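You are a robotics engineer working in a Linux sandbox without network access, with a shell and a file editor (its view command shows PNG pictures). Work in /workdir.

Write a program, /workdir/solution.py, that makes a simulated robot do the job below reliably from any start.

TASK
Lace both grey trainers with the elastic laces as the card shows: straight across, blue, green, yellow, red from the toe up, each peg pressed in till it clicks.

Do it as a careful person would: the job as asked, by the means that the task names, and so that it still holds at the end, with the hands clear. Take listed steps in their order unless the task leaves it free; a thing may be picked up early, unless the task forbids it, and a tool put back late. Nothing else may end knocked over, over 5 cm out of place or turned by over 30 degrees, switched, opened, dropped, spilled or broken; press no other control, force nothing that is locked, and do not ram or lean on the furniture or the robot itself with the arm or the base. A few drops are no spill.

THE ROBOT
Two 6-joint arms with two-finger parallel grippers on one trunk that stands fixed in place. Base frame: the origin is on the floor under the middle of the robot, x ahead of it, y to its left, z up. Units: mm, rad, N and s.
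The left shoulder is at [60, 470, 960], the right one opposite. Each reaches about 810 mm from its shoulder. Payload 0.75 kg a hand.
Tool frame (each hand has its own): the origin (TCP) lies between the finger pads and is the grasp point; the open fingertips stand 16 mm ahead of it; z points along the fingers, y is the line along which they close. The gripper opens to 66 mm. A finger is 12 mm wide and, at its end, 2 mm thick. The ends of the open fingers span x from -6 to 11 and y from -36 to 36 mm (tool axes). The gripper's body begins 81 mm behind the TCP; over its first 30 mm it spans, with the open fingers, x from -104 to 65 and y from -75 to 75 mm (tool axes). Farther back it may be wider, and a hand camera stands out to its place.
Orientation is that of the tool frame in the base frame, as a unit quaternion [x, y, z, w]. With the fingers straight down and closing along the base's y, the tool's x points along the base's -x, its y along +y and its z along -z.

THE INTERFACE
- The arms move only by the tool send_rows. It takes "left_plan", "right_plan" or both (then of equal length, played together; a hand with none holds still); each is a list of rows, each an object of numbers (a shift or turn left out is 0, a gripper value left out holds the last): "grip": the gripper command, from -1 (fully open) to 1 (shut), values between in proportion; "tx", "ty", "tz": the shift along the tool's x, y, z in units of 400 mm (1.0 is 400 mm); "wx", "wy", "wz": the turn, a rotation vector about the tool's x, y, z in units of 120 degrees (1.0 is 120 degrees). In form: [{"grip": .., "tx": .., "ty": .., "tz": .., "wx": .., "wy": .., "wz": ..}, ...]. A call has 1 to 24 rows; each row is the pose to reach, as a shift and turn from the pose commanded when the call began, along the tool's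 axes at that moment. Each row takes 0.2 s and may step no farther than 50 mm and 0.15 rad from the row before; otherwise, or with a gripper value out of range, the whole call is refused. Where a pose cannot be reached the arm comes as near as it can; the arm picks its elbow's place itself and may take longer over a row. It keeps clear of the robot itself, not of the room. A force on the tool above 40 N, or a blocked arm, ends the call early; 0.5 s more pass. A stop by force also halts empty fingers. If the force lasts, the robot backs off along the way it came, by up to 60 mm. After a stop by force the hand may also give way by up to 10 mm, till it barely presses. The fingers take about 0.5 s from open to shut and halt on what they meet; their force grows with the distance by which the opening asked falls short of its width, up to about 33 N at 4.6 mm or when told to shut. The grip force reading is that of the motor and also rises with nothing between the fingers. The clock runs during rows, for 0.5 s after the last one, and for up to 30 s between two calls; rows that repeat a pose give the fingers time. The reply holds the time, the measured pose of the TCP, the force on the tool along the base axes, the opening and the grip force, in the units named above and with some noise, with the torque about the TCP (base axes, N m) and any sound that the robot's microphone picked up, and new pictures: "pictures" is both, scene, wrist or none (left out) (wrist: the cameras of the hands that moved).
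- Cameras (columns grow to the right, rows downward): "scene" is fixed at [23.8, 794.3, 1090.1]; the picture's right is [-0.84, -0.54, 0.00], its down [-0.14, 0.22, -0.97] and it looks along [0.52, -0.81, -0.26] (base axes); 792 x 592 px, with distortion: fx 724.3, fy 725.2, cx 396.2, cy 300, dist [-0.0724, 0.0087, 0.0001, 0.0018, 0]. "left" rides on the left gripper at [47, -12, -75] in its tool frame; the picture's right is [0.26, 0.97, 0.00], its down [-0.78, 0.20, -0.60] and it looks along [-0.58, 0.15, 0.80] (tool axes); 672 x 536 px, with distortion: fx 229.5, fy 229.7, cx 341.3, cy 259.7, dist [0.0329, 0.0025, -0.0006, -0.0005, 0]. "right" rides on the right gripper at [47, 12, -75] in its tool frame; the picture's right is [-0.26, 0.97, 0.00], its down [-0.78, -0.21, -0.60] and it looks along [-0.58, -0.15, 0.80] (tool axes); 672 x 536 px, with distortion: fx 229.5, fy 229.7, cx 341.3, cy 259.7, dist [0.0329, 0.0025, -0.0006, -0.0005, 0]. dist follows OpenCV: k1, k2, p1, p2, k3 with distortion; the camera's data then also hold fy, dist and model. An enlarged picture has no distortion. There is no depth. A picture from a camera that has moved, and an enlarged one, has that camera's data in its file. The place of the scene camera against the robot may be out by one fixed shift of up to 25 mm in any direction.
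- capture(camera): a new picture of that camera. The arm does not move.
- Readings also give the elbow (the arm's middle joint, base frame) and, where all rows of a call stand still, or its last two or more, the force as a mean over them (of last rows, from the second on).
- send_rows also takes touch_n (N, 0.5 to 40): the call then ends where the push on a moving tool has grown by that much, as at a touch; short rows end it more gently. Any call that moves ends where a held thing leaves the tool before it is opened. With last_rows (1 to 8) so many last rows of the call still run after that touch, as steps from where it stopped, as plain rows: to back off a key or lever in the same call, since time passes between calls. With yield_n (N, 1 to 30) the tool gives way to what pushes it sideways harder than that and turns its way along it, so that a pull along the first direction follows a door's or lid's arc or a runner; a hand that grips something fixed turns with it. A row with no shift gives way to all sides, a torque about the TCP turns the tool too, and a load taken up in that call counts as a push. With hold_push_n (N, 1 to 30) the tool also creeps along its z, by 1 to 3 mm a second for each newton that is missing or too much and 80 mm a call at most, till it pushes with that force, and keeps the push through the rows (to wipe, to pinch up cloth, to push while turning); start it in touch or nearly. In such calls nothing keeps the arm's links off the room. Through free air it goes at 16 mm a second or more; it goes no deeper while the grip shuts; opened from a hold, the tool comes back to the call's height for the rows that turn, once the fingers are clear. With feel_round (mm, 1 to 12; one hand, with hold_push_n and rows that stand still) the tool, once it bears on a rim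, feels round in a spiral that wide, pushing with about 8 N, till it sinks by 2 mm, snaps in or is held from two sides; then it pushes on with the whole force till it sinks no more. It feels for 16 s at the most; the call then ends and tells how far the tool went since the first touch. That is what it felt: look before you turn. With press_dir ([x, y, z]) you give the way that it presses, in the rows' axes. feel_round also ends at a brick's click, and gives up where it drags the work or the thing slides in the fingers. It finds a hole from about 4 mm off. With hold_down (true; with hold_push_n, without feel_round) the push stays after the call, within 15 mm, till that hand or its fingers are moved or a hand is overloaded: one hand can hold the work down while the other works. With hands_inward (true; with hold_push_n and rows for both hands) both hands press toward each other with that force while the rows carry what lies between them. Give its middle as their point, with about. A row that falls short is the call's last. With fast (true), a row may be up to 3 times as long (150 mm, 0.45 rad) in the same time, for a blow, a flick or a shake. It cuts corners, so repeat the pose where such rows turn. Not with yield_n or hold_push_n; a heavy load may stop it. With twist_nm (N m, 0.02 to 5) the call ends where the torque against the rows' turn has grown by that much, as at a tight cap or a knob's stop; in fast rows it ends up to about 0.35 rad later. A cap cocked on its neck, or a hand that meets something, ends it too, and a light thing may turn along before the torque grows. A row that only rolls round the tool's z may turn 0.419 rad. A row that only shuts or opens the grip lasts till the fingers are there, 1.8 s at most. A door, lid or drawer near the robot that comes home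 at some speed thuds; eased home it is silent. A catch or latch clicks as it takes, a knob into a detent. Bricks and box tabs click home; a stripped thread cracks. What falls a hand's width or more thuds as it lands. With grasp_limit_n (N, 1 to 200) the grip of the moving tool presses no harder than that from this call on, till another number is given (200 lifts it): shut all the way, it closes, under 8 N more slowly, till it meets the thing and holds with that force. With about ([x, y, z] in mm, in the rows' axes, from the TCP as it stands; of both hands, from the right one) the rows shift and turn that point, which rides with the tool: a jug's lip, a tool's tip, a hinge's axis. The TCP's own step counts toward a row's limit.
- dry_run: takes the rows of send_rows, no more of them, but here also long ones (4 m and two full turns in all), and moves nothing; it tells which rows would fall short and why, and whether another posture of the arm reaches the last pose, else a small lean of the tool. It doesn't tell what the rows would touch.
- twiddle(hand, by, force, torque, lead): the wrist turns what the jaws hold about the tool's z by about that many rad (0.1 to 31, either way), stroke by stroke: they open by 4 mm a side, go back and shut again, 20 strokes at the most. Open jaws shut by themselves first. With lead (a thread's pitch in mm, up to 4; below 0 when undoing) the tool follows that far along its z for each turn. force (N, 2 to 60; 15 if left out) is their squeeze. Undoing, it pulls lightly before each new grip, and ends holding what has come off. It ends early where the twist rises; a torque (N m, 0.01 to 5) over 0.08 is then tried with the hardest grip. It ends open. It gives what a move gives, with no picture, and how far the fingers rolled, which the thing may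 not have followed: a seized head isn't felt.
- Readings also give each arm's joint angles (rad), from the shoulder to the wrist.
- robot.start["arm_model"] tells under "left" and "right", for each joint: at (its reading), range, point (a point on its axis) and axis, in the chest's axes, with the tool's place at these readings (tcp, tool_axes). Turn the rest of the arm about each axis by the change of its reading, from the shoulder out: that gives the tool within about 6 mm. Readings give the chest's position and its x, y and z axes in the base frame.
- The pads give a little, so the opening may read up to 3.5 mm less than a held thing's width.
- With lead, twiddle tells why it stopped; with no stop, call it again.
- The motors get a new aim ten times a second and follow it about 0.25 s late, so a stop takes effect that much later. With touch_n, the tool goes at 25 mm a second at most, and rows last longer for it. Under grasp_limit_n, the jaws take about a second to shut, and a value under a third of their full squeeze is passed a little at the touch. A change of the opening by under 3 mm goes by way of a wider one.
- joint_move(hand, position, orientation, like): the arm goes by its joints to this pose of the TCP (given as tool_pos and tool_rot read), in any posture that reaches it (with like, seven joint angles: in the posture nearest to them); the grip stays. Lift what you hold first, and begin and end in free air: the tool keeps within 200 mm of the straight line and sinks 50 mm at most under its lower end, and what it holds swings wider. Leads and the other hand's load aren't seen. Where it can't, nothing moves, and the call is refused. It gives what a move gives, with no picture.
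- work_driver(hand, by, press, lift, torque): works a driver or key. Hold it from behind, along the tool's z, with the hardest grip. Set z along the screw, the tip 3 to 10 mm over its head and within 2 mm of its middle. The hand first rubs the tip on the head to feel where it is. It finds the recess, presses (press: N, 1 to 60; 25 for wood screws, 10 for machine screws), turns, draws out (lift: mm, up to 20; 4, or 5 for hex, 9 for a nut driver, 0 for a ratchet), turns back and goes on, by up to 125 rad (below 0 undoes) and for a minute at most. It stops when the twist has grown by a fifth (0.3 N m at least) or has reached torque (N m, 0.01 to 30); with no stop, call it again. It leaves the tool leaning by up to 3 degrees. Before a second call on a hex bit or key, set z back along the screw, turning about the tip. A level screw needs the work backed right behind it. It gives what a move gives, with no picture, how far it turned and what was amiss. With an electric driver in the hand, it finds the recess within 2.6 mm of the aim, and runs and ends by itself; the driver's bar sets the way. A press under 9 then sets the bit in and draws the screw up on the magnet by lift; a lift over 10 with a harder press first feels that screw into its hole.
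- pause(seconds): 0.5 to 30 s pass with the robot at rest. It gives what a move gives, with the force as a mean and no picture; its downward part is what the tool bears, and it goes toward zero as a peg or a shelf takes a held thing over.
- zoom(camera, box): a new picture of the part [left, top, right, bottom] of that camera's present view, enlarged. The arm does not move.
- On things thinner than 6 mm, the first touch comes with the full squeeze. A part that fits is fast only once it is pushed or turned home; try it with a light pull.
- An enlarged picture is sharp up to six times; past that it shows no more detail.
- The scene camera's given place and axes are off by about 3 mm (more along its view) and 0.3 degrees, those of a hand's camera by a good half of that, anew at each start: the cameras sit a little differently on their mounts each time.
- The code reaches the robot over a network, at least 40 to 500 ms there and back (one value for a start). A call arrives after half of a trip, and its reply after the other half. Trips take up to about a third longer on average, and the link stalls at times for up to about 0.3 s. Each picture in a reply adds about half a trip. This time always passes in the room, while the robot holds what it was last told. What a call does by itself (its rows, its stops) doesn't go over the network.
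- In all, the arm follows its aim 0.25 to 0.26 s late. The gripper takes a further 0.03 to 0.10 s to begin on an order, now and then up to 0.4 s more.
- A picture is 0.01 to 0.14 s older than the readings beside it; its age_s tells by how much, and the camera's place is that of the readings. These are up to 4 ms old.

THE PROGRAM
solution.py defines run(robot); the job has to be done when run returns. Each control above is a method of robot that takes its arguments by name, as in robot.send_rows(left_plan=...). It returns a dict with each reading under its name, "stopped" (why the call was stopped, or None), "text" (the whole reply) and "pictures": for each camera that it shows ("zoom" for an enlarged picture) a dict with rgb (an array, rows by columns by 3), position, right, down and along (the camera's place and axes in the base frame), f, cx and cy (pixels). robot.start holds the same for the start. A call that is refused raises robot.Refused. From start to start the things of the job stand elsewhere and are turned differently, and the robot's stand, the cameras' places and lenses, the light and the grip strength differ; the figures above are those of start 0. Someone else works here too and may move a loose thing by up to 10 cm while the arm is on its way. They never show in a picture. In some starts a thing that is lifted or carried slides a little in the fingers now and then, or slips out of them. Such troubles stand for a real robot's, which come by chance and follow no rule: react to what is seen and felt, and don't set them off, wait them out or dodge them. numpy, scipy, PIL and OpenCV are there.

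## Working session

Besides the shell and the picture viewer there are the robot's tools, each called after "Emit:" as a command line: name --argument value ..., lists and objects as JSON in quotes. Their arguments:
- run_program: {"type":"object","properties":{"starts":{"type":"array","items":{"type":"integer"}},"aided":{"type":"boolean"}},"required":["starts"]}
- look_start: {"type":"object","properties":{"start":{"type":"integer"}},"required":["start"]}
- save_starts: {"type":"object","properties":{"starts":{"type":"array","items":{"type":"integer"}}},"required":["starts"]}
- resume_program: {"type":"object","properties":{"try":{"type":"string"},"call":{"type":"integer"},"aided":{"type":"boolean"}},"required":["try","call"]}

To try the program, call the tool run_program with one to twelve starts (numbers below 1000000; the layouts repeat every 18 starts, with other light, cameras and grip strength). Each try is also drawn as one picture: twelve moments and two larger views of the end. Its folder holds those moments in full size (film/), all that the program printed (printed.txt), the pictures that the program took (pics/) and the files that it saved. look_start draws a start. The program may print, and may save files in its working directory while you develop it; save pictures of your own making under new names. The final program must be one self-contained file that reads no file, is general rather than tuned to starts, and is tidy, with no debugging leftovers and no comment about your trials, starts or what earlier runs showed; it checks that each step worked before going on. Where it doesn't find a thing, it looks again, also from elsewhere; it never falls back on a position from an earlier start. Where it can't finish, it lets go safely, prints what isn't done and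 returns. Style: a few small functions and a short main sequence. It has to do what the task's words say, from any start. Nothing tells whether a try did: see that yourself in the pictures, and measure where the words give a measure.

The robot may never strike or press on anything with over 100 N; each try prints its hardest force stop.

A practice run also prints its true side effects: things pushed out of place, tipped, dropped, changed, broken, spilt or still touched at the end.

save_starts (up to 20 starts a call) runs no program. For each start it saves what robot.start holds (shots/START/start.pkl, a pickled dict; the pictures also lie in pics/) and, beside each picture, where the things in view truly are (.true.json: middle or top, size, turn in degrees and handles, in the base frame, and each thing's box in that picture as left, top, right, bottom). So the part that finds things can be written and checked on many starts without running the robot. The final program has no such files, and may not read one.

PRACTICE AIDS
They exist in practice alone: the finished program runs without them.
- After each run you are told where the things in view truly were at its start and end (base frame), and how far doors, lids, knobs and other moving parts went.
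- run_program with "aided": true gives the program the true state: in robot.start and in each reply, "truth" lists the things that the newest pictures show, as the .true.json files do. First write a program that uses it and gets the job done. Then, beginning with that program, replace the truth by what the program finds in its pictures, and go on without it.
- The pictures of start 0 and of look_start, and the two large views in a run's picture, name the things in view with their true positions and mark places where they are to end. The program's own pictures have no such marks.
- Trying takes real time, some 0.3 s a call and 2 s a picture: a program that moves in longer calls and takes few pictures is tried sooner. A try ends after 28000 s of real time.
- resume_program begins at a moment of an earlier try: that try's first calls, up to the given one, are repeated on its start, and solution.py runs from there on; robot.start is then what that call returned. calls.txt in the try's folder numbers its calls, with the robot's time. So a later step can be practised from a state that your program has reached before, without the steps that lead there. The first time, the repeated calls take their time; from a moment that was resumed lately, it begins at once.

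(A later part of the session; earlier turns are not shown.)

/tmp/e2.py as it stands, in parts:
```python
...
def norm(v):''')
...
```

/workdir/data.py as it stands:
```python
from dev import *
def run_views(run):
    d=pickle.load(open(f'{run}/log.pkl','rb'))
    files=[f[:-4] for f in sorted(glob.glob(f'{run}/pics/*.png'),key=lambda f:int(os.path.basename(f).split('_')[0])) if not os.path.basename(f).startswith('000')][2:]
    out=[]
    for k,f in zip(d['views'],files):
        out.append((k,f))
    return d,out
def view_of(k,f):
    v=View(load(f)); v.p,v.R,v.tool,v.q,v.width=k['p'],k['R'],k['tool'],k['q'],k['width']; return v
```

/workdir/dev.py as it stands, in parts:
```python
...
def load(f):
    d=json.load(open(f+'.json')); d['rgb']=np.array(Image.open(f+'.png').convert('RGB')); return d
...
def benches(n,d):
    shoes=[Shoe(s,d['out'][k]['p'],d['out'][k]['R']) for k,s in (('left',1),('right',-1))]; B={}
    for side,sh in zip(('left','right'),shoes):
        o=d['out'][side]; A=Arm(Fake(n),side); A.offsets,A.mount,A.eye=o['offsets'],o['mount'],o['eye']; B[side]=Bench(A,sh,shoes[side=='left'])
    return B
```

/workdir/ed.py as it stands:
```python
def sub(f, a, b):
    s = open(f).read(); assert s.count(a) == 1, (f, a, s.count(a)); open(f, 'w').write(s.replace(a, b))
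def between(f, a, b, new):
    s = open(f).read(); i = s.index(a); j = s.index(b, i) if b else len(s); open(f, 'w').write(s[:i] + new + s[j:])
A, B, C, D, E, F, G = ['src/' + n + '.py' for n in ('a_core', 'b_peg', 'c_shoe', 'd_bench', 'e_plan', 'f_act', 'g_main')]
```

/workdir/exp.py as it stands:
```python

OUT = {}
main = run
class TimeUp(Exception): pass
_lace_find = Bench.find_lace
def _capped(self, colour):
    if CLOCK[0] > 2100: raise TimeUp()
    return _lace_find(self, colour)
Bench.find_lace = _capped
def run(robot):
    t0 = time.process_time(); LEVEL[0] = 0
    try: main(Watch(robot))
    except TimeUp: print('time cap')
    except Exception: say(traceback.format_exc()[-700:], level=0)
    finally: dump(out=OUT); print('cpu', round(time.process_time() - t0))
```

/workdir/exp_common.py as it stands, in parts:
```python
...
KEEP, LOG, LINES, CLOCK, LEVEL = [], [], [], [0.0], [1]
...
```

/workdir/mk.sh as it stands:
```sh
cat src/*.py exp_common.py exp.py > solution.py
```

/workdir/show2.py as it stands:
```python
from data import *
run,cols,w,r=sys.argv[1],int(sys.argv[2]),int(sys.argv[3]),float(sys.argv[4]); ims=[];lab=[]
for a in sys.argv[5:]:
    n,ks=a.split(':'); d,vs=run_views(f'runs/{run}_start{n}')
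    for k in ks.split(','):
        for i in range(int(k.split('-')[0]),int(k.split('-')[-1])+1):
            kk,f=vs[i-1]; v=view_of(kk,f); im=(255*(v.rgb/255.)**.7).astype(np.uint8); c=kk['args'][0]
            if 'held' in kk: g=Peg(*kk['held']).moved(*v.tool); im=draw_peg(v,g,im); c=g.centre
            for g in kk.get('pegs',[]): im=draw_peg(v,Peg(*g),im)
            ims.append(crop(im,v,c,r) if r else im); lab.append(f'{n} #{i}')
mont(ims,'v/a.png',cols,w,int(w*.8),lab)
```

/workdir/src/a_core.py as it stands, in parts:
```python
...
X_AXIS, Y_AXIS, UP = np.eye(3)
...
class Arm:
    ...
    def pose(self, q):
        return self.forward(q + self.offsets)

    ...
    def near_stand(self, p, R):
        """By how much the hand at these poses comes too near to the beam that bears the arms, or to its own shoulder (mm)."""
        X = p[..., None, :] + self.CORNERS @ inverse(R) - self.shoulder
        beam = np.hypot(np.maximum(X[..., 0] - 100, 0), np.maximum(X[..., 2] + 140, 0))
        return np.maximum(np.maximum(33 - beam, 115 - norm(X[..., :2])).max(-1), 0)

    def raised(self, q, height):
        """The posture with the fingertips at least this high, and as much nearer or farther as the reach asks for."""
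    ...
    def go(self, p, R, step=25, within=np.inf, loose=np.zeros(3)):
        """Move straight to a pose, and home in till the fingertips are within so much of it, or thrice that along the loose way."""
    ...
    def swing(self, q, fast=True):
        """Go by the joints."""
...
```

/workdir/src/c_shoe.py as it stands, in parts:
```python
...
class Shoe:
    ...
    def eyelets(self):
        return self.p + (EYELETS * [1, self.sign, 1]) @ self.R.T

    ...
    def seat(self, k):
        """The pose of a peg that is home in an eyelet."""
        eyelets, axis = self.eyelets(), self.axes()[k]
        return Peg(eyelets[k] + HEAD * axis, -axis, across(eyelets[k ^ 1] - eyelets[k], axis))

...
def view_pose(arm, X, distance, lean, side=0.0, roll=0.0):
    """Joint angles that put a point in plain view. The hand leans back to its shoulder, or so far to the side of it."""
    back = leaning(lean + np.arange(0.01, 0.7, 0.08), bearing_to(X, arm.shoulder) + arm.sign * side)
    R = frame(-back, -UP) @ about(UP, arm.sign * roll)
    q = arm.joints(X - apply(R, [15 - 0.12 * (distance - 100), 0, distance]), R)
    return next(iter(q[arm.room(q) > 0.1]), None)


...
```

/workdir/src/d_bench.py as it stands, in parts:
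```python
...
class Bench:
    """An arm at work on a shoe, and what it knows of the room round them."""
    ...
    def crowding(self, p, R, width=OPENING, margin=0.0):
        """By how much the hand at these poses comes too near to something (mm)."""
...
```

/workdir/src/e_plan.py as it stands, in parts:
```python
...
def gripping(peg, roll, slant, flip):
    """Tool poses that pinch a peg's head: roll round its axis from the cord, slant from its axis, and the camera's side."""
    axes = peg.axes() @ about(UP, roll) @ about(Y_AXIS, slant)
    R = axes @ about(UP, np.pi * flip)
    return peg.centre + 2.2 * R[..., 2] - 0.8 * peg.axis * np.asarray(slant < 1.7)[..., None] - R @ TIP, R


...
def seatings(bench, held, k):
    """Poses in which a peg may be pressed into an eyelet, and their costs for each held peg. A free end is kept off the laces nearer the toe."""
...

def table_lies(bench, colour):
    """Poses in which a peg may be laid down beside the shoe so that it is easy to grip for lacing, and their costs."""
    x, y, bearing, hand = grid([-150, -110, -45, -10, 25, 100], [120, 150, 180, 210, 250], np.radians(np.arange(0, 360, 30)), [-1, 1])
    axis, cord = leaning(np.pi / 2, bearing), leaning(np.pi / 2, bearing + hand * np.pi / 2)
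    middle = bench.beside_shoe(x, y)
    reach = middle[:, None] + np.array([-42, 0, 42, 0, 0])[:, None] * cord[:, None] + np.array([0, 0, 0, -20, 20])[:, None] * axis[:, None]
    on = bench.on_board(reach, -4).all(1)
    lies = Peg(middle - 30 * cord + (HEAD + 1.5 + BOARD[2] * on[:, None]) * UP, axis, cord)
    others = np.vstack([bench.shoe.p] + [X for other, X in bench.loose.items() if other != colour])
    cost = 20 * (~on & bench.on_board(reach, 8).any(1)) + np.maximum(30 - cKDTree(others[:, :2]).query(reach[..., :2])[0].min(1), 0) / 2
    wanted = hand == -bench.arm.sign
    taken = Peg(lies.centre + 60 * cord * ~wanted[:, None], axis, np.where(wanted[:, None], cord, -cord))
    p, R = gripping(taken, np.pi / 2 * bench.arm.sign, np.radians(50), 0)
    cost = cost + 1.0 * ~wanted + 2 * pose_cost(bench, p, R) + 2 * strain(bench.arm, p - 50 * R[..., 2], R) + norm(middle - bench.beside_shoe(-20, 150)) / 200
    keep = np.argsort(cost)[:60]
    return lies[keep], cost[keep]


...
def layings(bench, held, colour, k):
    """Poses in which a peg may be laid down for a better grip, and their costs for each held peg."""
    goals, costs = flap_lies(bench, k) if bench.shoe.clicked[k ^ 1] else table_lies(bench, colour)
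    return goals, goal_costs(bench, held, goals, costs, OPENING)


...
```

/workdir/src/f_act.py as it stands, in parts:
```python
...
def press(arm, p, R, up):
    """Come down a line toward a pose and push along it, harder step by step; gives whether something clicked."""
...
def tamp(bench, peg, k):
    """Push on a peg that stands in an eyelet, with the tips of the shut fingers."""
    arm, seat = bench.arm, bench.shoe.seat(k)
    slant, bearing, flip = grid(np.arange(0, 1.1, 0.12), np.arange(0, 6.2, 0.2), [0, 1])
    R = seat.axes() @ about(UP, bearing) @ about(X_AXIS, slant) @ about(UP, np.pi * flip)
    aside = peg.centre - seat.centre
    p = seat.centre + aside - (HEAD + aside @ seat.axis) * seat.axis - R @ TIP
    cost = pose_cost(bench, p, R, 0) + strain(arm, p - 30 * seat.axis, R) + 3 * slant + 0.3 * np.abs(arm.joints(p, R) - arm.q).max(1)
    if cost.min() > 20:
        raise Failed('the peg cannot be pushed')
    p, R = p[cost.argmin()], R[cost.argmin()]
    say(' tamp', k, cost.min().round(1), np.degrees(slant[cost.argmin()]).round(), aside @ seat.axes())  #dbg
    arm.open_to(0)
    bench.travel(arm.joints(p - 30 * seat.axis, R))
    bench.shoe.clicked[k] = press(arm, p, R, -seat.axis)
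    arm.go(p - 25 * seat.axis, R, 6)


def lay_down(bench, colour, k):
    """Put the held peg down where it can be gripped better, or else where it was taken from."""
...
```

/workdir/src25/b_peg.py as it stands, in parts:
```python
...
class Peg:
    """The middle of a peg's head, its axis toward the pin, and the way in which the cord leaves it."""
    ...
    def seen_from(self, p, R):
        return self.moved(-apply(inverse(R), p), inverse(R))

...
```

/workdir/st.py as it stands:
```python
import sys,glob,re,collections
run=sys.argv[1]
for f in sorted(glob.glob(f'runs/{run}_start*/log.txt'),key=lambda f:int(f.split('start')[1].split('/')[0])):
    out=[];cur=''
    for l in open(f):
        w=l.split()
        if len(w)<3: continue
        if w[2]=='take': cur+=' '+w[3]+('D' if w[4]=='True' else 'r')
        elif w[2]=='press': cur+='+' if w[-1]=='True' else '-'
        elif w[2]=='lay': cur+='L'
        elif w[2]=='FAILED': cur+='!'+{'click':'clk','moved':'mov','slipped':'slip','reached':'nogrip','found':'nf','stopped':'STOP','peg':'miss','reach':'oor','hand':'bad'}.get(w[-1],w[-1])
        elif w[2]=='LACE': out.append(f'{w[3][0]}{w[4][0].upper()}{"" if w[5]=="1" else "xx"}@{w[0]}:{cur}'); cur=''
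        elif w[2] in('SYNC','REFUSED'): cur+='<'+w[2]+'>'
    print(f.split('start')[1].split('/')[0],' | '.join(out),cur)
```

```bash
cd /workdir && python3 - <<'E'
from ed import *
sub(E, "def table_lies(bench, colour):", "def table_lies(bench, colour, k):")
sub(E, "else table_lies(bench, colour)", "else table_lies(bench, colour, k)")
sub(E, "    wanted = hand == -bench.arm.sign\n", "    side = bench.arm.sign * (1 if k % 2 else -1)\n    wanted = hand == -side\n")
sub(E, "np.pi / 2 * bench.arm.sign, np.radians(50)", "np.pi / 2 * side, np.radians(50)")
sub(F, """    bench.shoe.clicked[k] = press(arm, p, R, -seat.axis)
    arm.go(p - 25 * seat.axis, R, 6)
""", """    try:
        bench.shoe.clicked[k] = press(arm, p, R, -seat.axis)
    finally:
        arm.swing(arm.raised(arm.q, arm.p[2] + 50), False)
""")
E
cat > t50.py <<'E'
from data import *
LEVEL[0]=2
for n in (0,3,5,6,12,16):
    d=pickle.load(open(f'runs/025_start{n}/log.pkl','rb')); Bs=benches(n,d)
    H=Bench(Bs['left'].arm,Bs['right'].shoe,Bs['left'].shoe)
    for name,b in (('l',Bs['left']),('r',Bs['right']),('h',H)):
        arm=b.arm; s=''
        for lean, side, roll, distance in ((.35, 0, 0, 120), (.4, -.6, 0, 90), (.45, -.3, -1.5, 100), (.6, -.5, np.pi, 100), (.4, -.9, np.pi, 60),(.5, .8, 0, 110), (.45, .3, 1.5, 70), (.75, .6, np.pi, 70), (.5, 1.0, np.pi, 110), (.7, -.5, np.pi, 45)):
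            q=view_pose(arm,b.shoe.p,distance,lean,side,roll)
            s+='-' if q is None else 'c' if b.crowding(*arm.pose(q),66,5)+arm.near_stand(*arm.pose(q))>0 else '+'
        inner=b.shoe.eyelets()[1::2].mean(0)
        out=[]
        for k in range(8):
            b.shoe.clicked[:]=False; b.shoe.clicked[:k//2*2]=True
            peg=Peg(np.zeros(3),-UP,X_AXIS); roll=np.radians(np.arange(-90,91,10)); p,R=gripping(peg,roll,np.radians(55)+0*roll,0*roll)
            held=Peg(peg.centre,peg.axis,peg.cord).seen_from(p,R)
            goals,c=seatings(b,held,k)
            j=c[[0,-1]].min(1).argmin()*18
            g=goals[c[j].argmin()]
            out.append('%d:%.1f(%.0f)'%(k,c[j].min(),np.degrees(np.arcsin((g.cord-b.shoe.seat(k).cord)@b.shoe.R[:,0]))))
        print(n,name,s,round(norm(inner-arm.shoulder)),' '.join(out))
E
python3 t50.py
```

```text
0 l +++++++++c 603 0:0.0(0) 1:0.0(0) 2:0.0(0) 3:0.0(0) 4:0.0(0) 5:0.0(0) 6:0.1(0) 7:0.0(0)
0 r +++++++++c 673 0:0.0(0) 1:0.3(9) 2:0.0(0) 3:0.6(0) 4:0.0(0) 5:0.3(10) 6:0.0(0) 7:0.6(10)
0 h +++++++++c 663 0:2.0(19) 1:0.1(-9) 2:1.5(19) 3:0.0(0) 4:1.4(19) 5:0.0(0) 6:1.6(19) 7:0.0(0)
3 l +++++++++c 528 0:0.0(0) 1:0.0(0) 2:0.0(0) 3:0.0(0) 4:0.0(0) 5:0.0(0) 6:0.0(0) 7:0.0(0)
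3 r +++++++++c 612 0:0.0(0) 1:0.0(0) 2:0.0(0) 3:0.0(0) 4:0.0(0) 5:0.0(0) 6:0.0(0) 7:0.0(0)
3 h +++++++++c 622 0:0.3(9) 1:0.0(0) 2:1.4(19) 3:0.0(0) 4:0.3(10) 5:0.0(0) 6:0.5(10) 7:0.0(0)
5 l +++++++++c 490 0:0.0(0) 1:0.0(0) 2:0.0(0) 3:0.0(0) 4:0.0(0) 5:0.0(0) 6:0.1(0) 7:0.0(0)
5 r +++++++++c 639 0:0.0(0) 1:0.0(0) 2:0.0(0) 3:0.0(0) 4:0.0(0) 5:0.2(0) 6:0.0(0) 7:0.6(10)
5 h +++++++++c 570 0:0.0(0) 1:0.0(0) 2:0.0(0) 3:0.0(0) 4:0.0(0) 5:0.0(0) 6:0.0(0) 7:0.0(0)
6 l +++++++++c 633 0:0.0(0) 1:0.0(0) 2:0.0(0) 3:0.0(0) 4:0.0(0) 5:0.0(0) 6:0.0(0) 7:0.0(0)
6 r +++++++++c 634 0:0.0(0) 1:0.0(0) 2:0.0(0) 3:0.0(0) 4:0.0(0) 5:0.0(0) 6:0.0(0) 7:0.0(0)
6 h ++++-+++-c 699 0:9.3(36) 1:0.8(-28) 2:7.1(38) 3:0.3(-20) 4:7.1(27) 5:0.0(0) 6:8.2(36) 7:0.0(0)
12 l +++++++++c 526 0:0.0(0) 1:0.0(0) 2:0.0(0) 3:0.0(0) 4:0.0(0) 5:0.0(0) 6:0.0(0) 7:0.0(0)
12 r +++++++++c 717 0:0.3(-19) 1:3.8(28) 2:0.0(0) 3:3.2(29) 4:0.0(0) 5:3.3(29) 6:0.0(0) 7:7.6(29)
12 h +++++++++c 634 0:0.3(9) 1:0.0(0) 2:0.0(0) 3:0.0(0) 4:0.0(0) 5:0.0(0) 6:0.0(0) 7:0.3(10)
16 l +++++++++c 603 0:0.0(0) 1:0.0(0) 2:0.0(0) 3:0.0(0) 4:0.0(0) 5:0.0(0) 6:0.0(0) 7:0.0(0)
16 r +++++++++c 530 0:0.0(0) 1:0.0(0) 2:0.0(0) 3:0.0(0) 4:0.0(0) 5:0.0(0) 6:0.0(0) 7:0.0(0)
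16 h ++++-+++-c 696 0:9.2(36) 1:0.8(-28) 2:9.0(37) 3:0.3(-20) 4:9.2(36) 5:0.1(-10) 6:12.3(45) 7:0.0(0)
```

```bash
cd /workdir && sed -i 's/(.7, -.5, np.pi, 45)/(.7, -.5, np.pi, 60)/' src/c_shoe.py && sed -i 's/CLOCK\[0\] > 2100/CLOCK[0] > 800/' exp.py && sh mk.sh
```

```text
(no output)
```

Emit:
run_program --starts '[0,5,6,12]' --aided true

```text
start 0: the program ran to its end; ended at 826 s after 637 calls; force stops 0; side effects: none; picture: runs/027_start0/film.png
truly, at the start (base frame, mm): blue elastic lace middle [446.0, 368.0, 744.0]; blue lace peg middle [440.0, 340.0, 746.0], turned 69.0 degrees; blue lace peg middle [458.0, 393.0, 746.0], turned -107.0 degrees; blue elastic lace middle [472.0, -139.0, 747.0]; blue lace peg middle [496.0, -154.0, 746.0], turned 150.0 degrees; blue lace peg middle [445.0, -137.0, 746.0], turned -9.0 degrees; green elastic lace middle [496.0, 265.0, 756.0]; green lace peg middle [512.0, 291.0, 758.0], turned -127.0 degrees; green lace peg middle [473.0, 245.0, 758.0], turned 46.0 degrees; green elastic lace middle [407.0, -194.0, 744.0]; green lace peg middle [419.0, -221.0, 746.0], turned 113.0 degrees; green lace peg middle [411.0, -164.0, 746.0], turned -96.0 degrees; yellow elastic lace middle [385.0, 328.0, 748.0]; yellow lace peg middle [378.0, 360.0, 746.0], turned -65.0 degrees; yellow lace peg middle [396.0, 298.0, 746.0], turned 99.0 degrees; yellow elastic lace middle [554.0, -94.0, 746.0]
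truly, at the end (base frame, mm): blue elastic lace middle [731.0, 131.0, 747.0]; blue lace peg middle [758.0, 137.0, 746.0], turned -163.0 degrees; blue lace peg middle [708.0, 115.0, 746.0], turned 27.0 degrees; blue elastic lace middle [566.0, -36.0, 816.0]; blue lace peg middle [558.0, -62.0, 814.0], turned 97.0 degrees; blue lace peg middle [582.0, -14.0, 809.0], turned -144.0 degrees; green elastic lace middle [496.0, 265.0, 756.0]; green lace peg middle [512.0, 291.0, 758.0], turned -127.0 degrees; green lace peg middle [473.0, 245.0, 758.0], turned 46.0 degrees; green elastic lace middle [407.0, -194.0, 744.0]; green lace peg middle [419.0, -221.0, 746.0], turned 113.0 degrees; green lace peg middle [411.0, -164.0, 746.0], turned -96.0 degrees; yellow elastic lace middle [385.0, 328.0, 748.0]; yellow lace peg middle [378.0, 360.0, 746.0], turned -65.0 degrees; yellow lace peg middle [396.0, 298.0, 746.0], turned 99.0 degrees; yellow elastic lace middle [554.0, -95.0, 746.0]
time cap
cpu 19

start 5: the program ran to its end; ended at 829 s after 570 calls; force stops 0; side effects: none; picture: runs/027_start5/film.png
truly, at the start (base frame, mm): blue elastic lace middle [375.0, 465.0, 748.0]; blue lace peg middle [380.0, 493.0, 746.0], turned -109.0 degrees; blue lace peg middle [363.0, 439.0, 746.0], turned 75.0 degrees; blue elastic lace middle [281.0, -186.0, 744.0]; blue lace peg middle [256.0, -173.0, 746.0], turned -18.0 degrees; blue lace peg middle [308.0, -194.0, 746.0], turned 152.0 degrees; green elastic lace middle [432.0, 370.0, 756.0]; green lace peg middle [410.0, 390.0, 758.0], turned -40.0 degrees; green lace peg middle [441.0, 342.0, 758.0], turned 107.0 degrees; green elastic lace middle [443.0, -60.0, 744.0]; green lace peg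 middle [471.0, -71.0, 746.0], turned 161.0 degrees; green lace peg middle [413.0, -60.0, 746.0], turned -1.0 degrees; yellow elastic lace middle [287.0, 381.0, 744.0]; yellow lace peg middle [255.0, 387.0, 746.0], turned -4.0 degrees; yellow lace peg middle [319.0, 382.0, 746.0], turned 173.0 degrees; yellow elastic lace middle [357.0, -102.0, 756.0]
truly, at the end (base frame, mm): blue elastic lace middle [459.0, 195.0, 814.0]; blue lace peg middle [455.0, 221.0, 814.0], turned -96.0 degrees; blue lace peg middle [458.0, 170.0, 814.0], turned 82.0 degrees; green elastic lace middle [437.0, 194.0, 826.0]; green lace peg middle [430.0, 221.0, 819.0], turned -88.0 degrees; green lace peg middle [434.0, 166.0, 819.0], turned 76.0 degrees; green elastic lace middle [432.0, 19.0, 827.0]; green lace peg middle [437.0, -9.0, 819.0], turned 99.0 degrees; green lace peg middle [434.0, 47.0, 819.0], turned -101.0 degrees; yellow elastic lace middle [415.0, 193.0, 831.0]; yellow lace peg middle [409.0, 164.0, 824.0], turned 82.0 degrees; yellow lace peg middle [406.0, 222.0, 824.0], turned -69.0 degrees; yellow elastic lace middle [357.0, -101.0, 756.0]; yellow lace peg middle [348.0, -132.0, 758.0], turned 75.0 degrees; red elastic lace middle [580.0, 435.0, 746.0]; red lace peg middle [615.0, 440.0, 746.0], turned -158.0 degrees
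time cap
cpu 32

start 6: the program ran to its end; ended at 847 s after 631 calls; force stops 0; side effects: none; picture: runs/027_start6/film.png
truly, at the start (base frame, mm): blue elastic lace middle [450.0, 370.0, 745.0]; blue lace peg middle [437.0, 395.0, 746.0], turned -78.0 degrees; blue lace peg middle [460.0, 343.0, 746.0], turned 124.0 degrees; blue elastic lace middle [533.0, -342.0, 745.0]; blue lace peg middle [538.0, -370.0, 746.0], turned 112.0 degrees; blue lace peg middle [524.0, -316.0, 746.0], turned -82.0 degrees; green elastic lace middle [640.0, 261.0, 744.0]; green lace peg middle [669.0, 251.0, 746.0], turned 159.0 degrees; green lace peg middle [618.0, 281.0, 746.0], turned -41.0 degrees; green elastic lace middle [402.0, -205.0, 746.0]; green lace peg middle [408.0, -174.0, 746.0], turned -108.0 degrees; green lace peg middle [388.0, -233.0, 746.0], turned 74.0 degrees; yellow elastic lace middle [392.0, 272.0, 746.0]; yellow lace peg middle [423.0, 282.0, 746.0], turned -169.0 degrees; yellow lace peg middle [360.0, 270.0, 746.0], turned 11.0 degrees; yellow elastic lace middle [492.0, -225.0, 762.0]
truly, at the end (base frame, mm): blue elastic lace middle [566.0, 89.0, 816.0]; blue lace peg middle [562.0, 114.0, 814.0], turned -69.0 degrees; blue lace peg middle [560.0, 63.0, 814.0], turned 94.0 degrees; blue elastic lace middle [558.0, -77.0, 818.0]; blue lace peg middle [562.0, -102.0, 814.0], turned 105.0 degrees; blue lace peg middle [562.0, -51.0, 814.0], turned -98.0 degrees; green elastic lace middle [537.0, 90.0, 827.0]; green lace peg middle [537.0, 118.0, 819.0], turned -108.0 degrees; green lace peg middle [535.0, 62.0, 819.0], turned 74.0 degrees; green elastic lace middle [537.0, -77.0, 827.0]; green lace peg middle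 [536.0, -50.0, 819.0], turned -86.0 degrees; green lace peg middle [537.0, -105.0, 819.0], turned 95.0 degrees; yellow elastic lace middle [513.0, 91.0, 833.0]; yellow lace peg middle [512.0, 120.0, 824.0], turned -89.0 degrees; yellow lace peg middle [511.0, 62.0, 823.0], turned 90.0 degrees; yellow elastic lace middle [520.0, -79.0, 831.0]
time cap
cpu 34

start 12: the program ran to its end; ended at 805 s after 594 calls; force stops 0; side effects: none; picture: runs/027_start12/film.png
truly, at the start (base frame, mm): blue elastic lace middle [416.0, 437.0, 746.0]; blue lace peg middle [432.0, 414.0, 746.0], turned 132.0 degrees; blue lace peg middle [395.0, 455.0, 746.0], turned -50.0 degrees; blue elastic lace middle [424.0, -26.0, 746.0]; blue lace peg middle [450.0, -39.0, 746.0], turned 165.0 degrees; blue lace peg middle [397.0, -19.0, 746.0], turned -26.0 degrees; green elastic lace middle [469.0, 486.0, 744.0]; green lace peg middle [439.0, 482.0, 746.0], turned 13.0 degrees; green lace peg middle [496.0, 500.0, 746.0], turned -157.0 degrees; green elastic lace middle [351.0, -74.0, 746.0]; green lace peg middle [329.0, -95.0, 746.0], turned 34.0 degrees; green lace peg middle [378.0, -59.0, 746.0], turned -143.0 degrees; yellow elastic lace middle [333.0, 386.0, 752.0]; yellow lace peg middle [353.0, 409.0, 746.0], turned -128.0 degrees; yellow lace peg middle [322.0, 357.0, 746.0], turned 65.0 degrees; yellow elastic lace middle [447.0, -123.0, 759.0]
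truly, at the end (base frame, mm): blue elastic lace middle [499.0, 188.0, 815.0]; blue lace peg middle [493.0, 161.0, 814.0], turned 85.0 degrees; blue lace peg middle [492.0, 212.0, 813.0], turned -51.0 degrees; blue elastic lace middle [564.0, 37.0, 816.0]; blue lace peg middle [560.0, 10.0, 814.0], turned 99.0 degrees; blue lace peg middle [560.0, 62.0, 814.0], turned -45.0 degrees; green elastic lace middle [467.0, 187.0, 827.0]; green lace peg middle [468.0, 159.0, 819.0], turned 95.0 degrees; green lace peg middle [467.0, 214.0, 819.0], turned -90.0 degrees; green elastic lace middle [537.0, 37.0, 824.0]; green lace peg middle [535.0, 63.0, 819.0], turned -51.0 degrees; green lace peg middle [535.0, 8.0, 819.0], turned 112.0 degrees; yellow elastic lace middle [449.0, 187.0, 832.0]; yellow lace peg middle [444.0, 156.0, 823.0], turned 89.0 degrees; yellow lace peg middle [450.0, 216.0, 826.0], turned -91.0 degrees; yellow elastic lace middle [447.0, -123.0, 758.0]
time cap
cpu 32
```

```bash
cd /workdir && python3 st.py 027 && cut -c1-250 runs/027_start0/log.txt | head -70
```

```text
0 lBxx@730: 1D!miss!nf!nf!nf!nf!nf!nf!nogrip!nogrip!nogrip!nogrip!nogrip!nogrip!nogrip  0D+ 1r!miss
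5 lB@270: 1D+ 0D+ | rB@422: 0rL 0D+ 1D+ | lG@521: 3D+ 2D+ | rG@701: 2rL 2D+ 3D!STOP 3D+  5rL 5D+ 4D+
6 lB@267: 1D+ 0D!badL 0D+ | rB@376: 1D+ 0D+ | lG@479: 3D+ 2D+ | rG@580: 3D+ 2D+ | lY@694: 5D+ 4D+  5r!miss 5rL 5D+
12 lB@254: 1D+ 0D+ | rB@503: 0D!badL 0D+ 1rL 1rL 1rL 1D+ | lG@600: 3D+ 2D+ | rG@711: 2D+ 3D+  5rL 5D+
15 #1   shoe [[0, 1, 2, 3, 4, 5, 6, 7]] [56.2 60.9] -3.0 [0.5 0.3 0.3 0.3 0.2 0.3 0.4 0.4]
20 #2   shoe [[0, 1, 2, 3, 4, 5, 6, 7]] [59.1 33.6] 2.1 [0.7 1.5 0.7 0.9 0.7 0.5 1.2 1.4]
57 #12 calibrated left 10 0.14 [522.3 137.2 818.6]
63 #13 board 7 [-10.7 138.5 -66.6]
63 #13 survey 0 {'blue': array([-75., 228.]), 'green': array([-26., 121.]), 'yellow': array([-137.,  187.]), 'red': array([-33., 286.])}
104 #23 calibrated right 10 0.24 [513.5 -20.6 818.6]
110 #24 board 7 [  -9.  -185.   -66.6]
116 #26 survey 2 {'blue': array([ -50., -107.]), 'yellow': array([ 31., -59.]), 'green': array([-107., -158.]), 'red': array([-136.,  -96.])}
163 #35 calibrated left 9 0.13 [521.2 -38.7 818.6]
173 #37  see blue ['(-85 202 -72|0.9 -0.3 0.0|0.3 0.8 0.5)', '(-67 255 -72|1.0 -0.3 0.0|-0.3 -0.9 -0.3)'] 218
173 #37   plan True 11.7 8.8 roll -150 slant 75 flip 0 lean 35
173 #37   plan True 5.8 0.9 roll 70 slant 75 flip 0 lean 16
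173 #37   plan False 10.4 18.4 roll -150 slant 95 flip 1 lean 31
173 #37   plan False 5.1 3.9 roll 70 slant 95 flip 0 lean 5
173 #37  take 1 True roll 70 slant 75 flip 0 lean 16 left
178 #38   track [ 0.1 -0.1  0.2] 24
188 #38   at [-1.5 -5.6  0.5] 5 width 0.8
188 #38  FAILED the grip missed the peg
198 #40  see blue [] 0
221 #47  see blue [] 0
237 #52  see blue [] 0
249 #55   shoe [[0, 2, 4], [0, 2, 3, 4]] [-0.1  0.1] 0.1 [0.2 0.2 0.2 0.2 0.2 0.3 0.3]
249 #55  see blue [] 0
298 #68  FAILED the lace was not found
358 #84  FAILED the lace was not found
388 #93  see blue [] 0
421 #102  FAILED the lace was not found
477 #117  FAILED the lace was not found
534 #133  FAILED the lace was not found
580 #146  see blue [] 0
599 #151  FAILED the lace was not found
610 #154  see blue [] 0
631 #160  see blue [] 0
649 #165  see blue [] 0
661 #168   shoe [[0, 2, 4], [0, 1, 2, 3]] [ 0.1 -0.1] 0.2 [0.3 0.2 0.1 0.2 0.2 0.3 0.3]
661 #168  see blue [] 0
672 #171  see blue ['(186 -22 -74|0.5 -0.9 -0.0|0.9 0.5 0.1)', '(237 -0 -74|0.3 -1.0 0.0|-1.0 -0.3 0.0)'] 0
672 #171  FAILED no grip on the lace can be reached
685 #173  see blue ['(186 -22 -74|0.5 -0.9 -0.1|0.9 0.5 0.1)', '(237 0 -74|0.3 -1.0 0.0|-1.0 -0.3 0.0)'] 0
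685 #173  FAILED no grip on the lace can be reached
691 #175  see blue ['(185 -21 -73|0.5 -0.8 -0.1|0.9 0.5 0.1)', '(236 0 -73|0.5 -0.9 -0.2|-0.9 -0.4 -0.2)'] 0
691 #175  FAILED no grip on the lace can be reached
700 #177  see blue ['(185 -21 -73|0.5 -0.9 -0.0|0.9 0.5 0.1)', '(237 0 -73|0.3 -1.0 0.0|-1.0 -0.3 0.1)'] 0
700 #177  FAILED no grip on the lace can be reached
708 #179  see blue ['(185 -21 -73|0.5 -0.9 -0.0|0.9 0.5 0.1)', '(237 0 -73|0.3 -1.0 0.0|-1.0 -0.3 0.0)'] 0
708 #179  FAILED no grip on the lace can be reached
719 #181  see blue ['(186 -21 -73|0.5 -0.9 -0.1|0.9 0.5 0.1)', '(237 0 -73|0.5 -0.9 -0.2|-0.9 -0.4 -0.2)'] 0
719 #181  FAILED no grip on the lace can be reached
730 #183  see blue ['(186 -22 -74|0.5 -0.9 0.0|0.9 0.5 0.1)', '(237 0 -74|0.3 -0.9 0.0|-0.9 -0.3 0.0)'] 0
730 #183  FAILED no grip on the lace can be reached
730 #183 LACE left blue 0
742 #185  see blue ['(-24 115 -73|-0.5 0.9 -0.0|-0.9 -0.5 -0.0)', '(-76 97 -72|-0.1 1.0 0.0|1.0 0.1 -0.0)'] 0
742 #185   plan True 2.1 4.6 roll 90 slant 85 flip 0 lean 4
742 #185   plan True 8.0 22.2 roll -40 slant 95 flip 1 lean 49
742 #185   plan False 2.1 1.5 roll 90 slant 85 flip 0 lean 4
742 #185   plan False 0.9 2.7 roll -80 slant 85 flip 1 lean 11
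742 #185  take 0 True roll 90 slant 85 flip 0 lean 4 right
747 #186   track [ 0.3 -0.4  0.1] 21
752 #186   at [-1.1 -0.4  0.6] 0 width 10.6
760 #187   shoe [[0, 1, 2, 3, 4, 5, 6]] [0.1 0.3] 0.0 [0.  0.  0.  0.  0.  0.1 0. ]
760 #187   shoe [[0, 1, 2, 3, 4, 5, 6]] [0. 0.] -0.0 [0.  0.  0.  0.  0.  0.1 0. ]
760 #188   held [ 2.7  0.1 13.1] was [ 3.9 13.3] [84. 85.  0.] 1 10.6 
778 #189   held [ 2.8  0.1 13.3] was [ 2.7 13.1] [85. 84.  1.] 1 10.6 
778 #189   shoe [[0]] [ 0.1 -0.2] -0.0 [0.]
778 #189   seat 0 [-9.  6.] 0.3
790 #189   press 11 [[-0.1 0.2 11.1] 2 [-0.4 -0.5 7.0] [0.1 -0.8 5.5] [-0.1 -0.7 4.9] [-0.4 -1.0 3.7] [-0.1 -1.0 1.9] [-0.0 -1.2 -1.4]] [-2.  1. 13.] True
805 #191   shoe [[0, 2, 3, 5], [0, 2, 3, 4]] [-0.7 -0.5] -0.1 [0.2 0.4 0.1 0.1 0.2 0.2 0.2 0.3]
805 #191  see blue ['(39 -25 -1|-0.4 0.0 -0.9|-0.1 1.0 0.1)', '(51 27 -4|-1.0 -0.1 -0.2|0.0 -1.0 0.3)'] 0
805 #191   seated 0 True [ 0.1  0.2 -0.1] 4.0
805 #191   plan True 4.9 18.2 roll -70 slant 85 flip 0 lean 38
```

```bash
cd /workdir && python3 show2.py 027 3 520 0 0:36-41 && sed -n 70,200p runs/027_start0/log.txt | cut -c1-250; grep -n "" runs/027_start0/calls.txt | sed -n 150,185p | cut -c1-200
```

```text
805 #191   plan True 4.9 18.2 roll -70 slant 85 flip 0 lean 38
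805 #191   plan False 1.3 0.4 roll -90 slant 115 flip 0 lean 41
805 #191  take 1 False roll -90 slant 115 flip 0 lean 41 left
811 #192   track [0.2 0.4 0.1] 14
823 #192   at [ 2.  -0.7  0.1] 5 width 0.0
823 #192  FAILED the grip missed the peg
150:150 220.8 s zoom
151:151 222.2 s send_rows
152:152 224.3 s send_rows
153:153 224.4 s zoom
154:154 225.7 s send_rows
155:155 227.8 s send_rows
156:156 227.9 s zoom
157:157 229.1 s send_rows
158:158 231.6 s send_rows
159:159 231.8 s zoom
160:160 233.0 s send_rows
161:161 234.9 s send_rows
162:162 235.1 s zoom
163:163 237.1 s send_rows
164:164 237.3 s zoom
165:165 238.5 s send_rows
166:166 240.6 s send_rows
167:167 242.1 s send_rows
168:168 242.3 s zoom
169:169 243.5 s send_rows
170:170 245.4 s send_rows
171:171 246.9 s send_rows
172:172 247.1 s zoom
173:173 249.4 s send_rows
174:174 249.6 s zoom
175:175 251.1 s send_rows
176:176 253.0 s send_rows
177:177 253.2 s zoom
178:178 254.4 s send_rows
179:179 256.5 s send_rows
180:180 256.7 s zoom
181:181 257.9 s send_rows
182:182 261.0 s send_rows
183:183 261.1 s zoom
184:184 262.4 s send_rows
185:185 264.2 s send_rows
```

View /workdir/v/a.png

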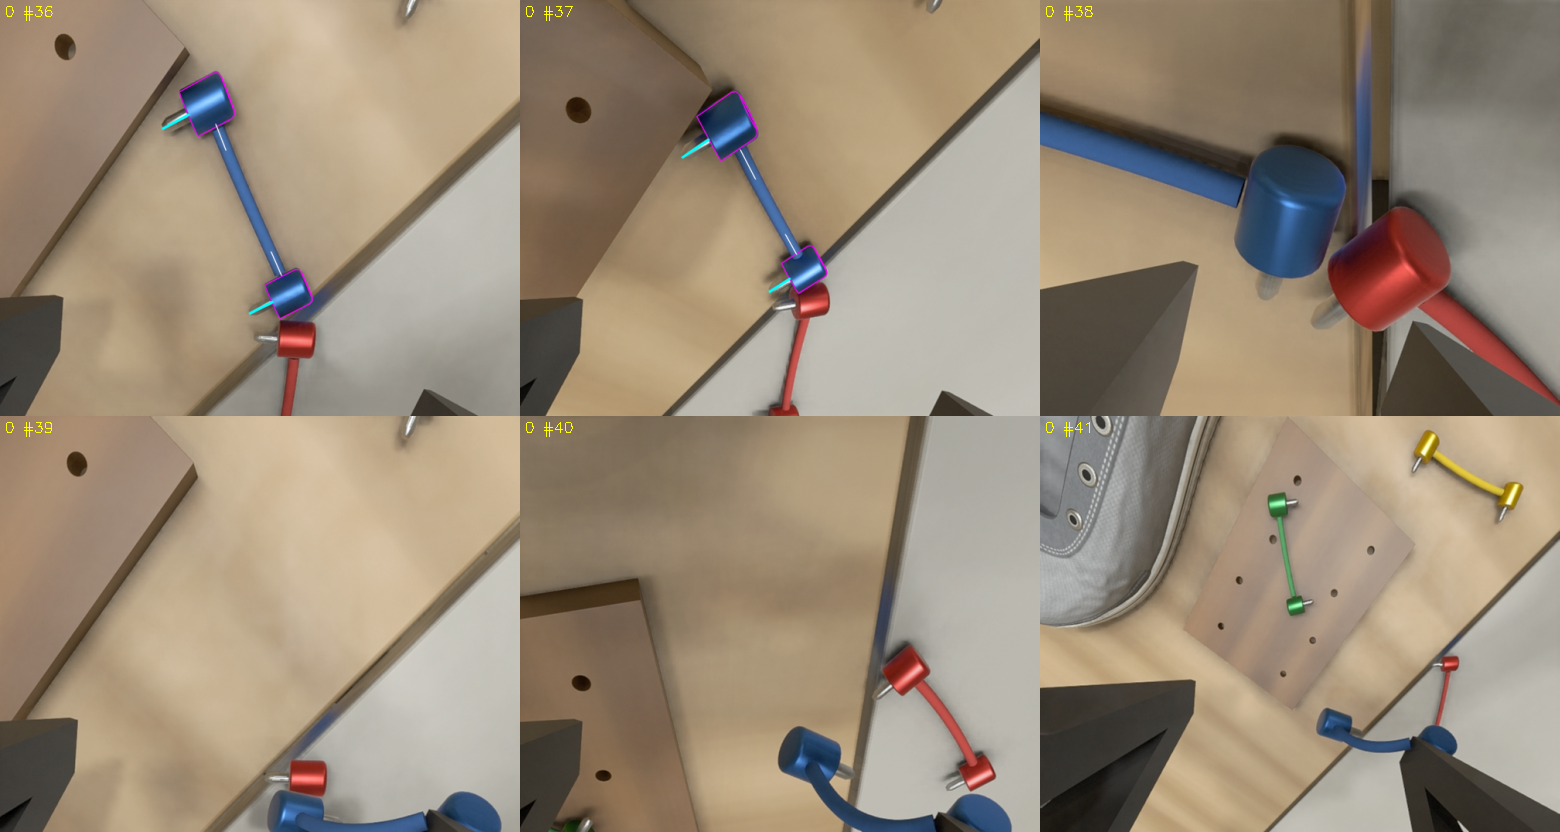

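```bash
cd /workdir; for n in 5 6 12; do echo == $n; grep -B7 -A3 "FAILED" runs/027_start$n/log.txt | grep -v "  shoe" | cut -c1-230; done
```

```text
== 5
631 #94  take 3 True roll -80 slant 55 flip 0 lean 16 left
637 #95   track [-0.1 -0.1  0.4] 9
642 #95   at [ 0.2 -0.9 -0.2] 0 width 10.5
646 #96   held [ 3.8 -0.1 15.1] was [ 2.7 14.5] [71. 55.  9.] 1 10.4 true [-0.9 -5.2 -0.8] tilt 28/28
646 #96   seat 3 [-1.  6.] 0.3
648 #96 STOP ['stopped in row 3 (left hand): the held thing left the tool; the commanded pose is now the measured one'] [ 1.   0.6  1.8 -1.5  0.4 -1. ]
648 #96  FAILED the arm was stopped
659 #98  see green ['(21 32 2|0.8 -0.3 -0.6|-0.3 -1.0 0.1)', '(13 -28 4|-0.2 0.1 -1.0|-0.1 1.0 0.1)'] 491
659 #98   seated 2 True [ 0.6 -0.1  0.1] 3.0
== 6
188 #42   plan False 0.3 0.4 roll -60 slant 95 flip 1 lean 38
188 #42  take 0 True roll -70 slant 85 flip 0 lean 24 left
198 #43   track [0.2 0.4 0. ] 8
202 #43   at [-1.1 -0.4  0.7] 0 width 10.9
207 #44   held [ 5.4 -0.1 13.5] was [ 3.9 13.2] [114.  85.  14.] 3 10.9 true [-2.1 -2.2 -1.6] tilt 41/50
207 #44   no goal 115.8 10 [0.5 0.7 1.7 2.6 0.5 0.7]
207 #44  FAILED the peg sits too badly in the hand
207 #44  lay (39 23 3|-0.9 0.3 -0.3|-0.3 -0.9 -0.0)
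221 #46  see blue ['(60 23 -6|0.5 -0.5 -0.7|-0.6 -0.8 0.1)', '(39 -25 -1|-0.3 -0.1 -0.9|-0.1 1.0 -0.0)'] 0
--
717 #108  see yellow ['(-15 150 -60|-0.3 1.0 -0.0|-1.0 -0.3 0.1)'] 0
723 #110  see yellow [] 0
723 #110   plan True 10.6 6.2 roll 150 slant 85 flip 0 lean 54
723 #110   plan False 0.9 2.5 roll 80 slant 85 flip 0 lean 16
723 #110  take 5 False roll 80 slant 85 flip 0 lean 16 right
727 #111   track [0.3 0.3 0. ] 18
732 #111   at [ 0.5 -0.1 -1.2] 1 width 0.1
732 #111  FAILED the grip missed the peg
741 #113  see yellow ['(-18 163 -60|-0.5 0.9 0.0|-0.9 -0.5 0.0)'] 0
746 #115  see yellow ['(-18 163 -60|-0.5 0.9 -0.0|-0.8 -0.4 0.4)', '(-76 136 -59|-0.3 0.9 -0.0|0.9 0.3 0.0)'] 168
746 #115   plan True 8.8 2.7 roll 150 slant 75 flip 0 lean 40
== 12
266 #52  take 0 True roll 90 slant 85 flip 1 lean 7 right
273 #53   track [-0.3  0.3 -0. ] 13
278 #53   at [ 0.2  0.6 -0.1] 1 width 10.7
284 #55   held [ 4.7 -0.1 14.3] was [ 4.2 14. ] [-99. -85.   9.] 2 10.7 true [ 0.6  1.7 -0.9] tilt 76/80
284 #55   no goal 18.4 10 [ 0.9  0.8  0.8 -0.   1.1 -0.8]
284 #55  FAILED the peg sits too badly in the hand
284 #55  lay (-64 209 -59|-0.0 -1.0 0.0|1.0 -0.0 -0.0)
310 #57  see blue ['(-62 208 -60|-0.0 -1.0 0.0|1.0 -0.0 -0.0)', '(-7 209 -60|0.0 -1.0 0.1|-1.0 -0.0 -0.0)'] 0
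310 #57   plan True 0.9 0.0 roll 80 slant 55 flip 0 lean 38
```

```bash
cd /workdir && grep -h " press " runs/027_start*/log.txt | cut -c1-230 | awk '{$1="";$2="";print}' | head -40; grep -h "  at " runs/02[57]_start*/log.txt | sed 's/\[ */[/' | awk '{print $(NF-2), ($NF>8.5&&$NF<13)}' | sort | uniq -c
```

```text
  press 11 [[-0.1 0.2 11.1] 2 [-0.4 -0.5 7.0] [0.1 -0.8 5.5] [-0.1 -0.7 4.9] [-0.4 -1.0 3.7] [-0.1 -1.0 1.9] [-0.0 -1.2 -1.4]] [-2. 1. 13.] True
  press 8 [[0.2 -0.1 10.7] 3 [0.4 0.3 8.0] [0.8 0.5 6.5] [0.9 0.5 5.4] [1.1 0.6 3.7] [0.4 0.6 -1.5]] [-1. -2. 8.] True
  press 8 [[-0.4 -0.5 10.6] 1 [-0.3 0.1 6.7] [0.3 0.3 5.9] [-0.4 0.5 4.8] [-0.1 0.3 3.6] [-0.1 0.2 -0.1]] [-2. -1. 11.] True
  press 11 [[0.3 0.2 9.4] 1 [0.9 0.1 7.0] [0.6 0.0 7.0] [0.4 -0.3 6.9] [0.6 -0.4 4.5] [0.2 -0.3 4.2] [0.2 -0.4 -0.6]] [ 1. 3. 17.] True
  press 14 [[-1.1 0.6 10.3] 5 [-0.7 0.2 7.9] [-0.5 0.1 8.0] [-1.6 -1.3 8.1] [-1.8 -0.1 6.4] [-1.5 0.0 4.6] [-1.8 0.1 2.8] [-1.6 0.4 -1.1]] [5. 1. 9.] True
  press 8 [[0.1 0.4 9.8] 1 [0.5 0.4 8.1] [0.3 0.3 6.5] [0.4 0.3 6.1] [0.6 0.7 4.4] [0.4 0.4 -0.4]] [ 0. -3. 10.] True
  press 8 [[-0.1 0.2 10.7] 3 [-1.2 -0.5 7.0] [-1.3 -0.3 5.1] [-1.2 -0.3 4.6] [-1.2 -0.4 2.9] [-1.0 -0.4 0.1]] [ 0. -1. 10.] True
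  press 8 [[0.3 -0.5 11.7] 1 [-0.3 0.3 6.7] [0.4 0.5 6.2] [0.3 0.3 5.6] [0.1 0.1 4.9] [0.2 0.4 -0.8]] [1. 1. 9.] True
  press 8 [[-0.2 0.2 9.5] 3 [0.4 0.0 6.2] [0.3 -0.2 5.8] [0.3 -0.3 5.4] [0.4 -0.3 3.6] [0.7 -0.5 -0.4]] [ 4. 3. 11.] True
  press 5 [[0.3 0.9 10.2] 5 [-0.0 0.8 7.2] [0.1 0.4 5.8] [0.1 0.2 3.8] [0.3 0.5 0.5]] [0. 0. 7.] True
  press 11 [[0.2 -0.2 10.3] 1 [0.5 0.2 8.0] [0.6 0.2 6.2] [0.6 0.1 6.1] [0.4 -0.1 5.1] [0.4 0.5 3.4] [0.2 0.3 -0.6]] [-3. 3. 12.] True
  press 8 [[-0.2 0.3 11.0] 1 [0.5 -0.7 6.7] [0.9 -0.8 6.2] [0.5 -0.9 5.8] [-0.5 -0.4 2.7] [-0.2 -0.5 -0.5]] [-2. -1. 11.] True
  press 8 [[0.1 0.1 11.7] 3 [-0.5 -0.0 7.0] [0.1 0.0 6.4] [-0.0 -0.0 5.9] [0.1 0.0 4.2] [0.2 -0.1 -1.0]] [-1. 1. 8.] True
  press 11 [[-0.0 0.1 11.1] 1 [0.2 0.4 7.4] [0.4 -0.0 6.8] [0.2 -0.1 5.7] [0.3 0.1 4.1] [0.2 0.0 2.2] [0.3 0.2 -0.2]] [ 3. -4. 13.] True
  press 8 [[-0.3 -0.4 10.3] 1 [-0.3 -0.4 8.4] [-0.1 -0.3 7.5] [-0.2 -0.0 7.2] [-0.1 -0.1 5.2] [-0.5 -0.1 1.3]] [ 1. -5. 8.] True
  press 8 [[-0.2 0.4 11.5] 0 [1.1 -0.9 7.5] [1.2 -1.0 6.1] [0.7 -0.9 5.8] [0.8 -0.8 4.7] [0.4 -1.1 1.2]] [ 5. -1. 6.] True
  press 11 [[0.3 -0.5 11.2] 1 [0.1 1.0 7.5] [1.0 1.0 7.4] [0.9 0.9 7.4] [0.0 -0.3 6.2] [0.3 -0.9 1.2] [0.2 -0.7 -0.6]] [-9. -3. 16.] True
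  press 5 [[0.2 -0.1 10.8] 2 [0.2 0.3 6.4] [0.2 0.7 3.7] [0.4 0.5 3.5] [0.7 0.5 0.7]] [-1. 5. 8.] True
  press 11 [[-0.9 -0.5 11.1] 5 [0.2 -0.5 8.7] [0.6 -0.5 7.3] [1.0 -0.4 6.8] [1.0 -0.6 6.0] [1.1 -0.2 4.1] [0.1 -0.5 0.2]] [ 0. -6. 12.] True
  press 8 [[-0.2 0.4 11.4] 0 [-0.0 -0.9 6.5] [0.3 -0.4 4.9] [0.3 -0.3 4.6] [0.4 -0.5 4.2] [0.2 -0.5 1.7]] [ 4. -1. 8.] True
  press 8 [[-0.3 0.3 10.4] 1 [0.2 0.0 8.1] [0.3 -0.1 7.9] [0.4 0.0 7.4] [0.5 0.5 6.0] [0.5 0.3 1.7]] [ 0. -5. 11.] True
  press 11 [[0.3 -0.1 11.2] 2 [0.1 0.6 8.7] [-0.0 0.6 7.0] [0.6 -0.6 7.1] [0.4 -1.0 6.0] [0.3 -0.5 3.9] [0.3 -0.7 -0.4]] [6. 9. 8.] True
  press 8 [[0.0 0.4 11.4] 3 [-0.4 0.8 7.8] [-0.1 0.4 5.5] [0.1 0.3 4.5] [0.2 0.2 3.1] [0.1 0.3 -0.8]] [-1. 1. 9.] True
  press 8 [[-0.1 -0.1 11.0] 2 [0.0 -0.5 7.4] [0.1 -0.5 6.0] [0.1 -0.6 5.0] [0.2 -0.5 3.2] [-0.5 -0.7 -1.5]] [ 1. -2. 9.] True
  press 8 [[-0.0 0.2 11.6] 2 [0.9 -0.3 6.6] [0.6 -0.1 6.3] [0.4 0.1 6.0] [1.0 0.0 3.5] [0.4 0.1 0.2]] [ 4. -9. 5.] True
  press 11 [[0.2 0.0 11.9] 0 [1.1 -1.2 7.7] [1.0 -1.1 6.7] [1.2 -1.3 6.5] [0.7 -1.2 5.0] [0.3 -1.2 1.4] [-0.0 -1.1 -0.4]] [ 5. 1. 12.] True
  press 11 [[0.1 0.4 12.5] 4 [0.6 -0.0 6.8] [0.4 0.0 6.8] [0.7 -0.1 5.8] [0.6 0.1 4.6] [0.6 0.1 4.1] [-1.3 0.0 -0.8]] [1. 2. 9.] True
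  press 8 [[-0.0 -0.2 9.8] 0 [-0.0 -2.3 6.1] [-0.1 -0.2 5.2] [0.5 -0.3 4.3] [0.3 -0.4 3.0] [-0.3 -0.5 -1.7]] [ 0. 0. 11.] True
  press 8 [[-0.1 0.5 9.3] 3 [-0.1 0.4 7.2] [-0.2 0.4 7.0] [0.8 -0.1 4.6] [0.5 0.4 4.3] [0.3 -0.1 0.3]] [ 0. -6. 12.] True
  press 8 [[-0.5 -0.0 10.1] 3 [0.5 0.4 7.2] [0.3 0.5 6.8] [0.3 -0.9 5.7] [0.6 -1.2 3.5] [-0.2 -1.2 -0.6]] [ 3. -2. 8.] True
  press 8 [[-0.4 0.3 11.3] 1 [0.2 0.6 6.7] [0.4 0.2 6.5] [-0.2 0.7 5.8] [-0.2 0.3 4.9] [-0.0 0.8 -1.7]] [ 1. 7. 13.] True
      3 0 0
    196 0 1
      1 1 0
     68 1 1
      1 2 0
     37 2 1
      9 3 1
      1 4 1
      5 5 0
     14 5 1
```

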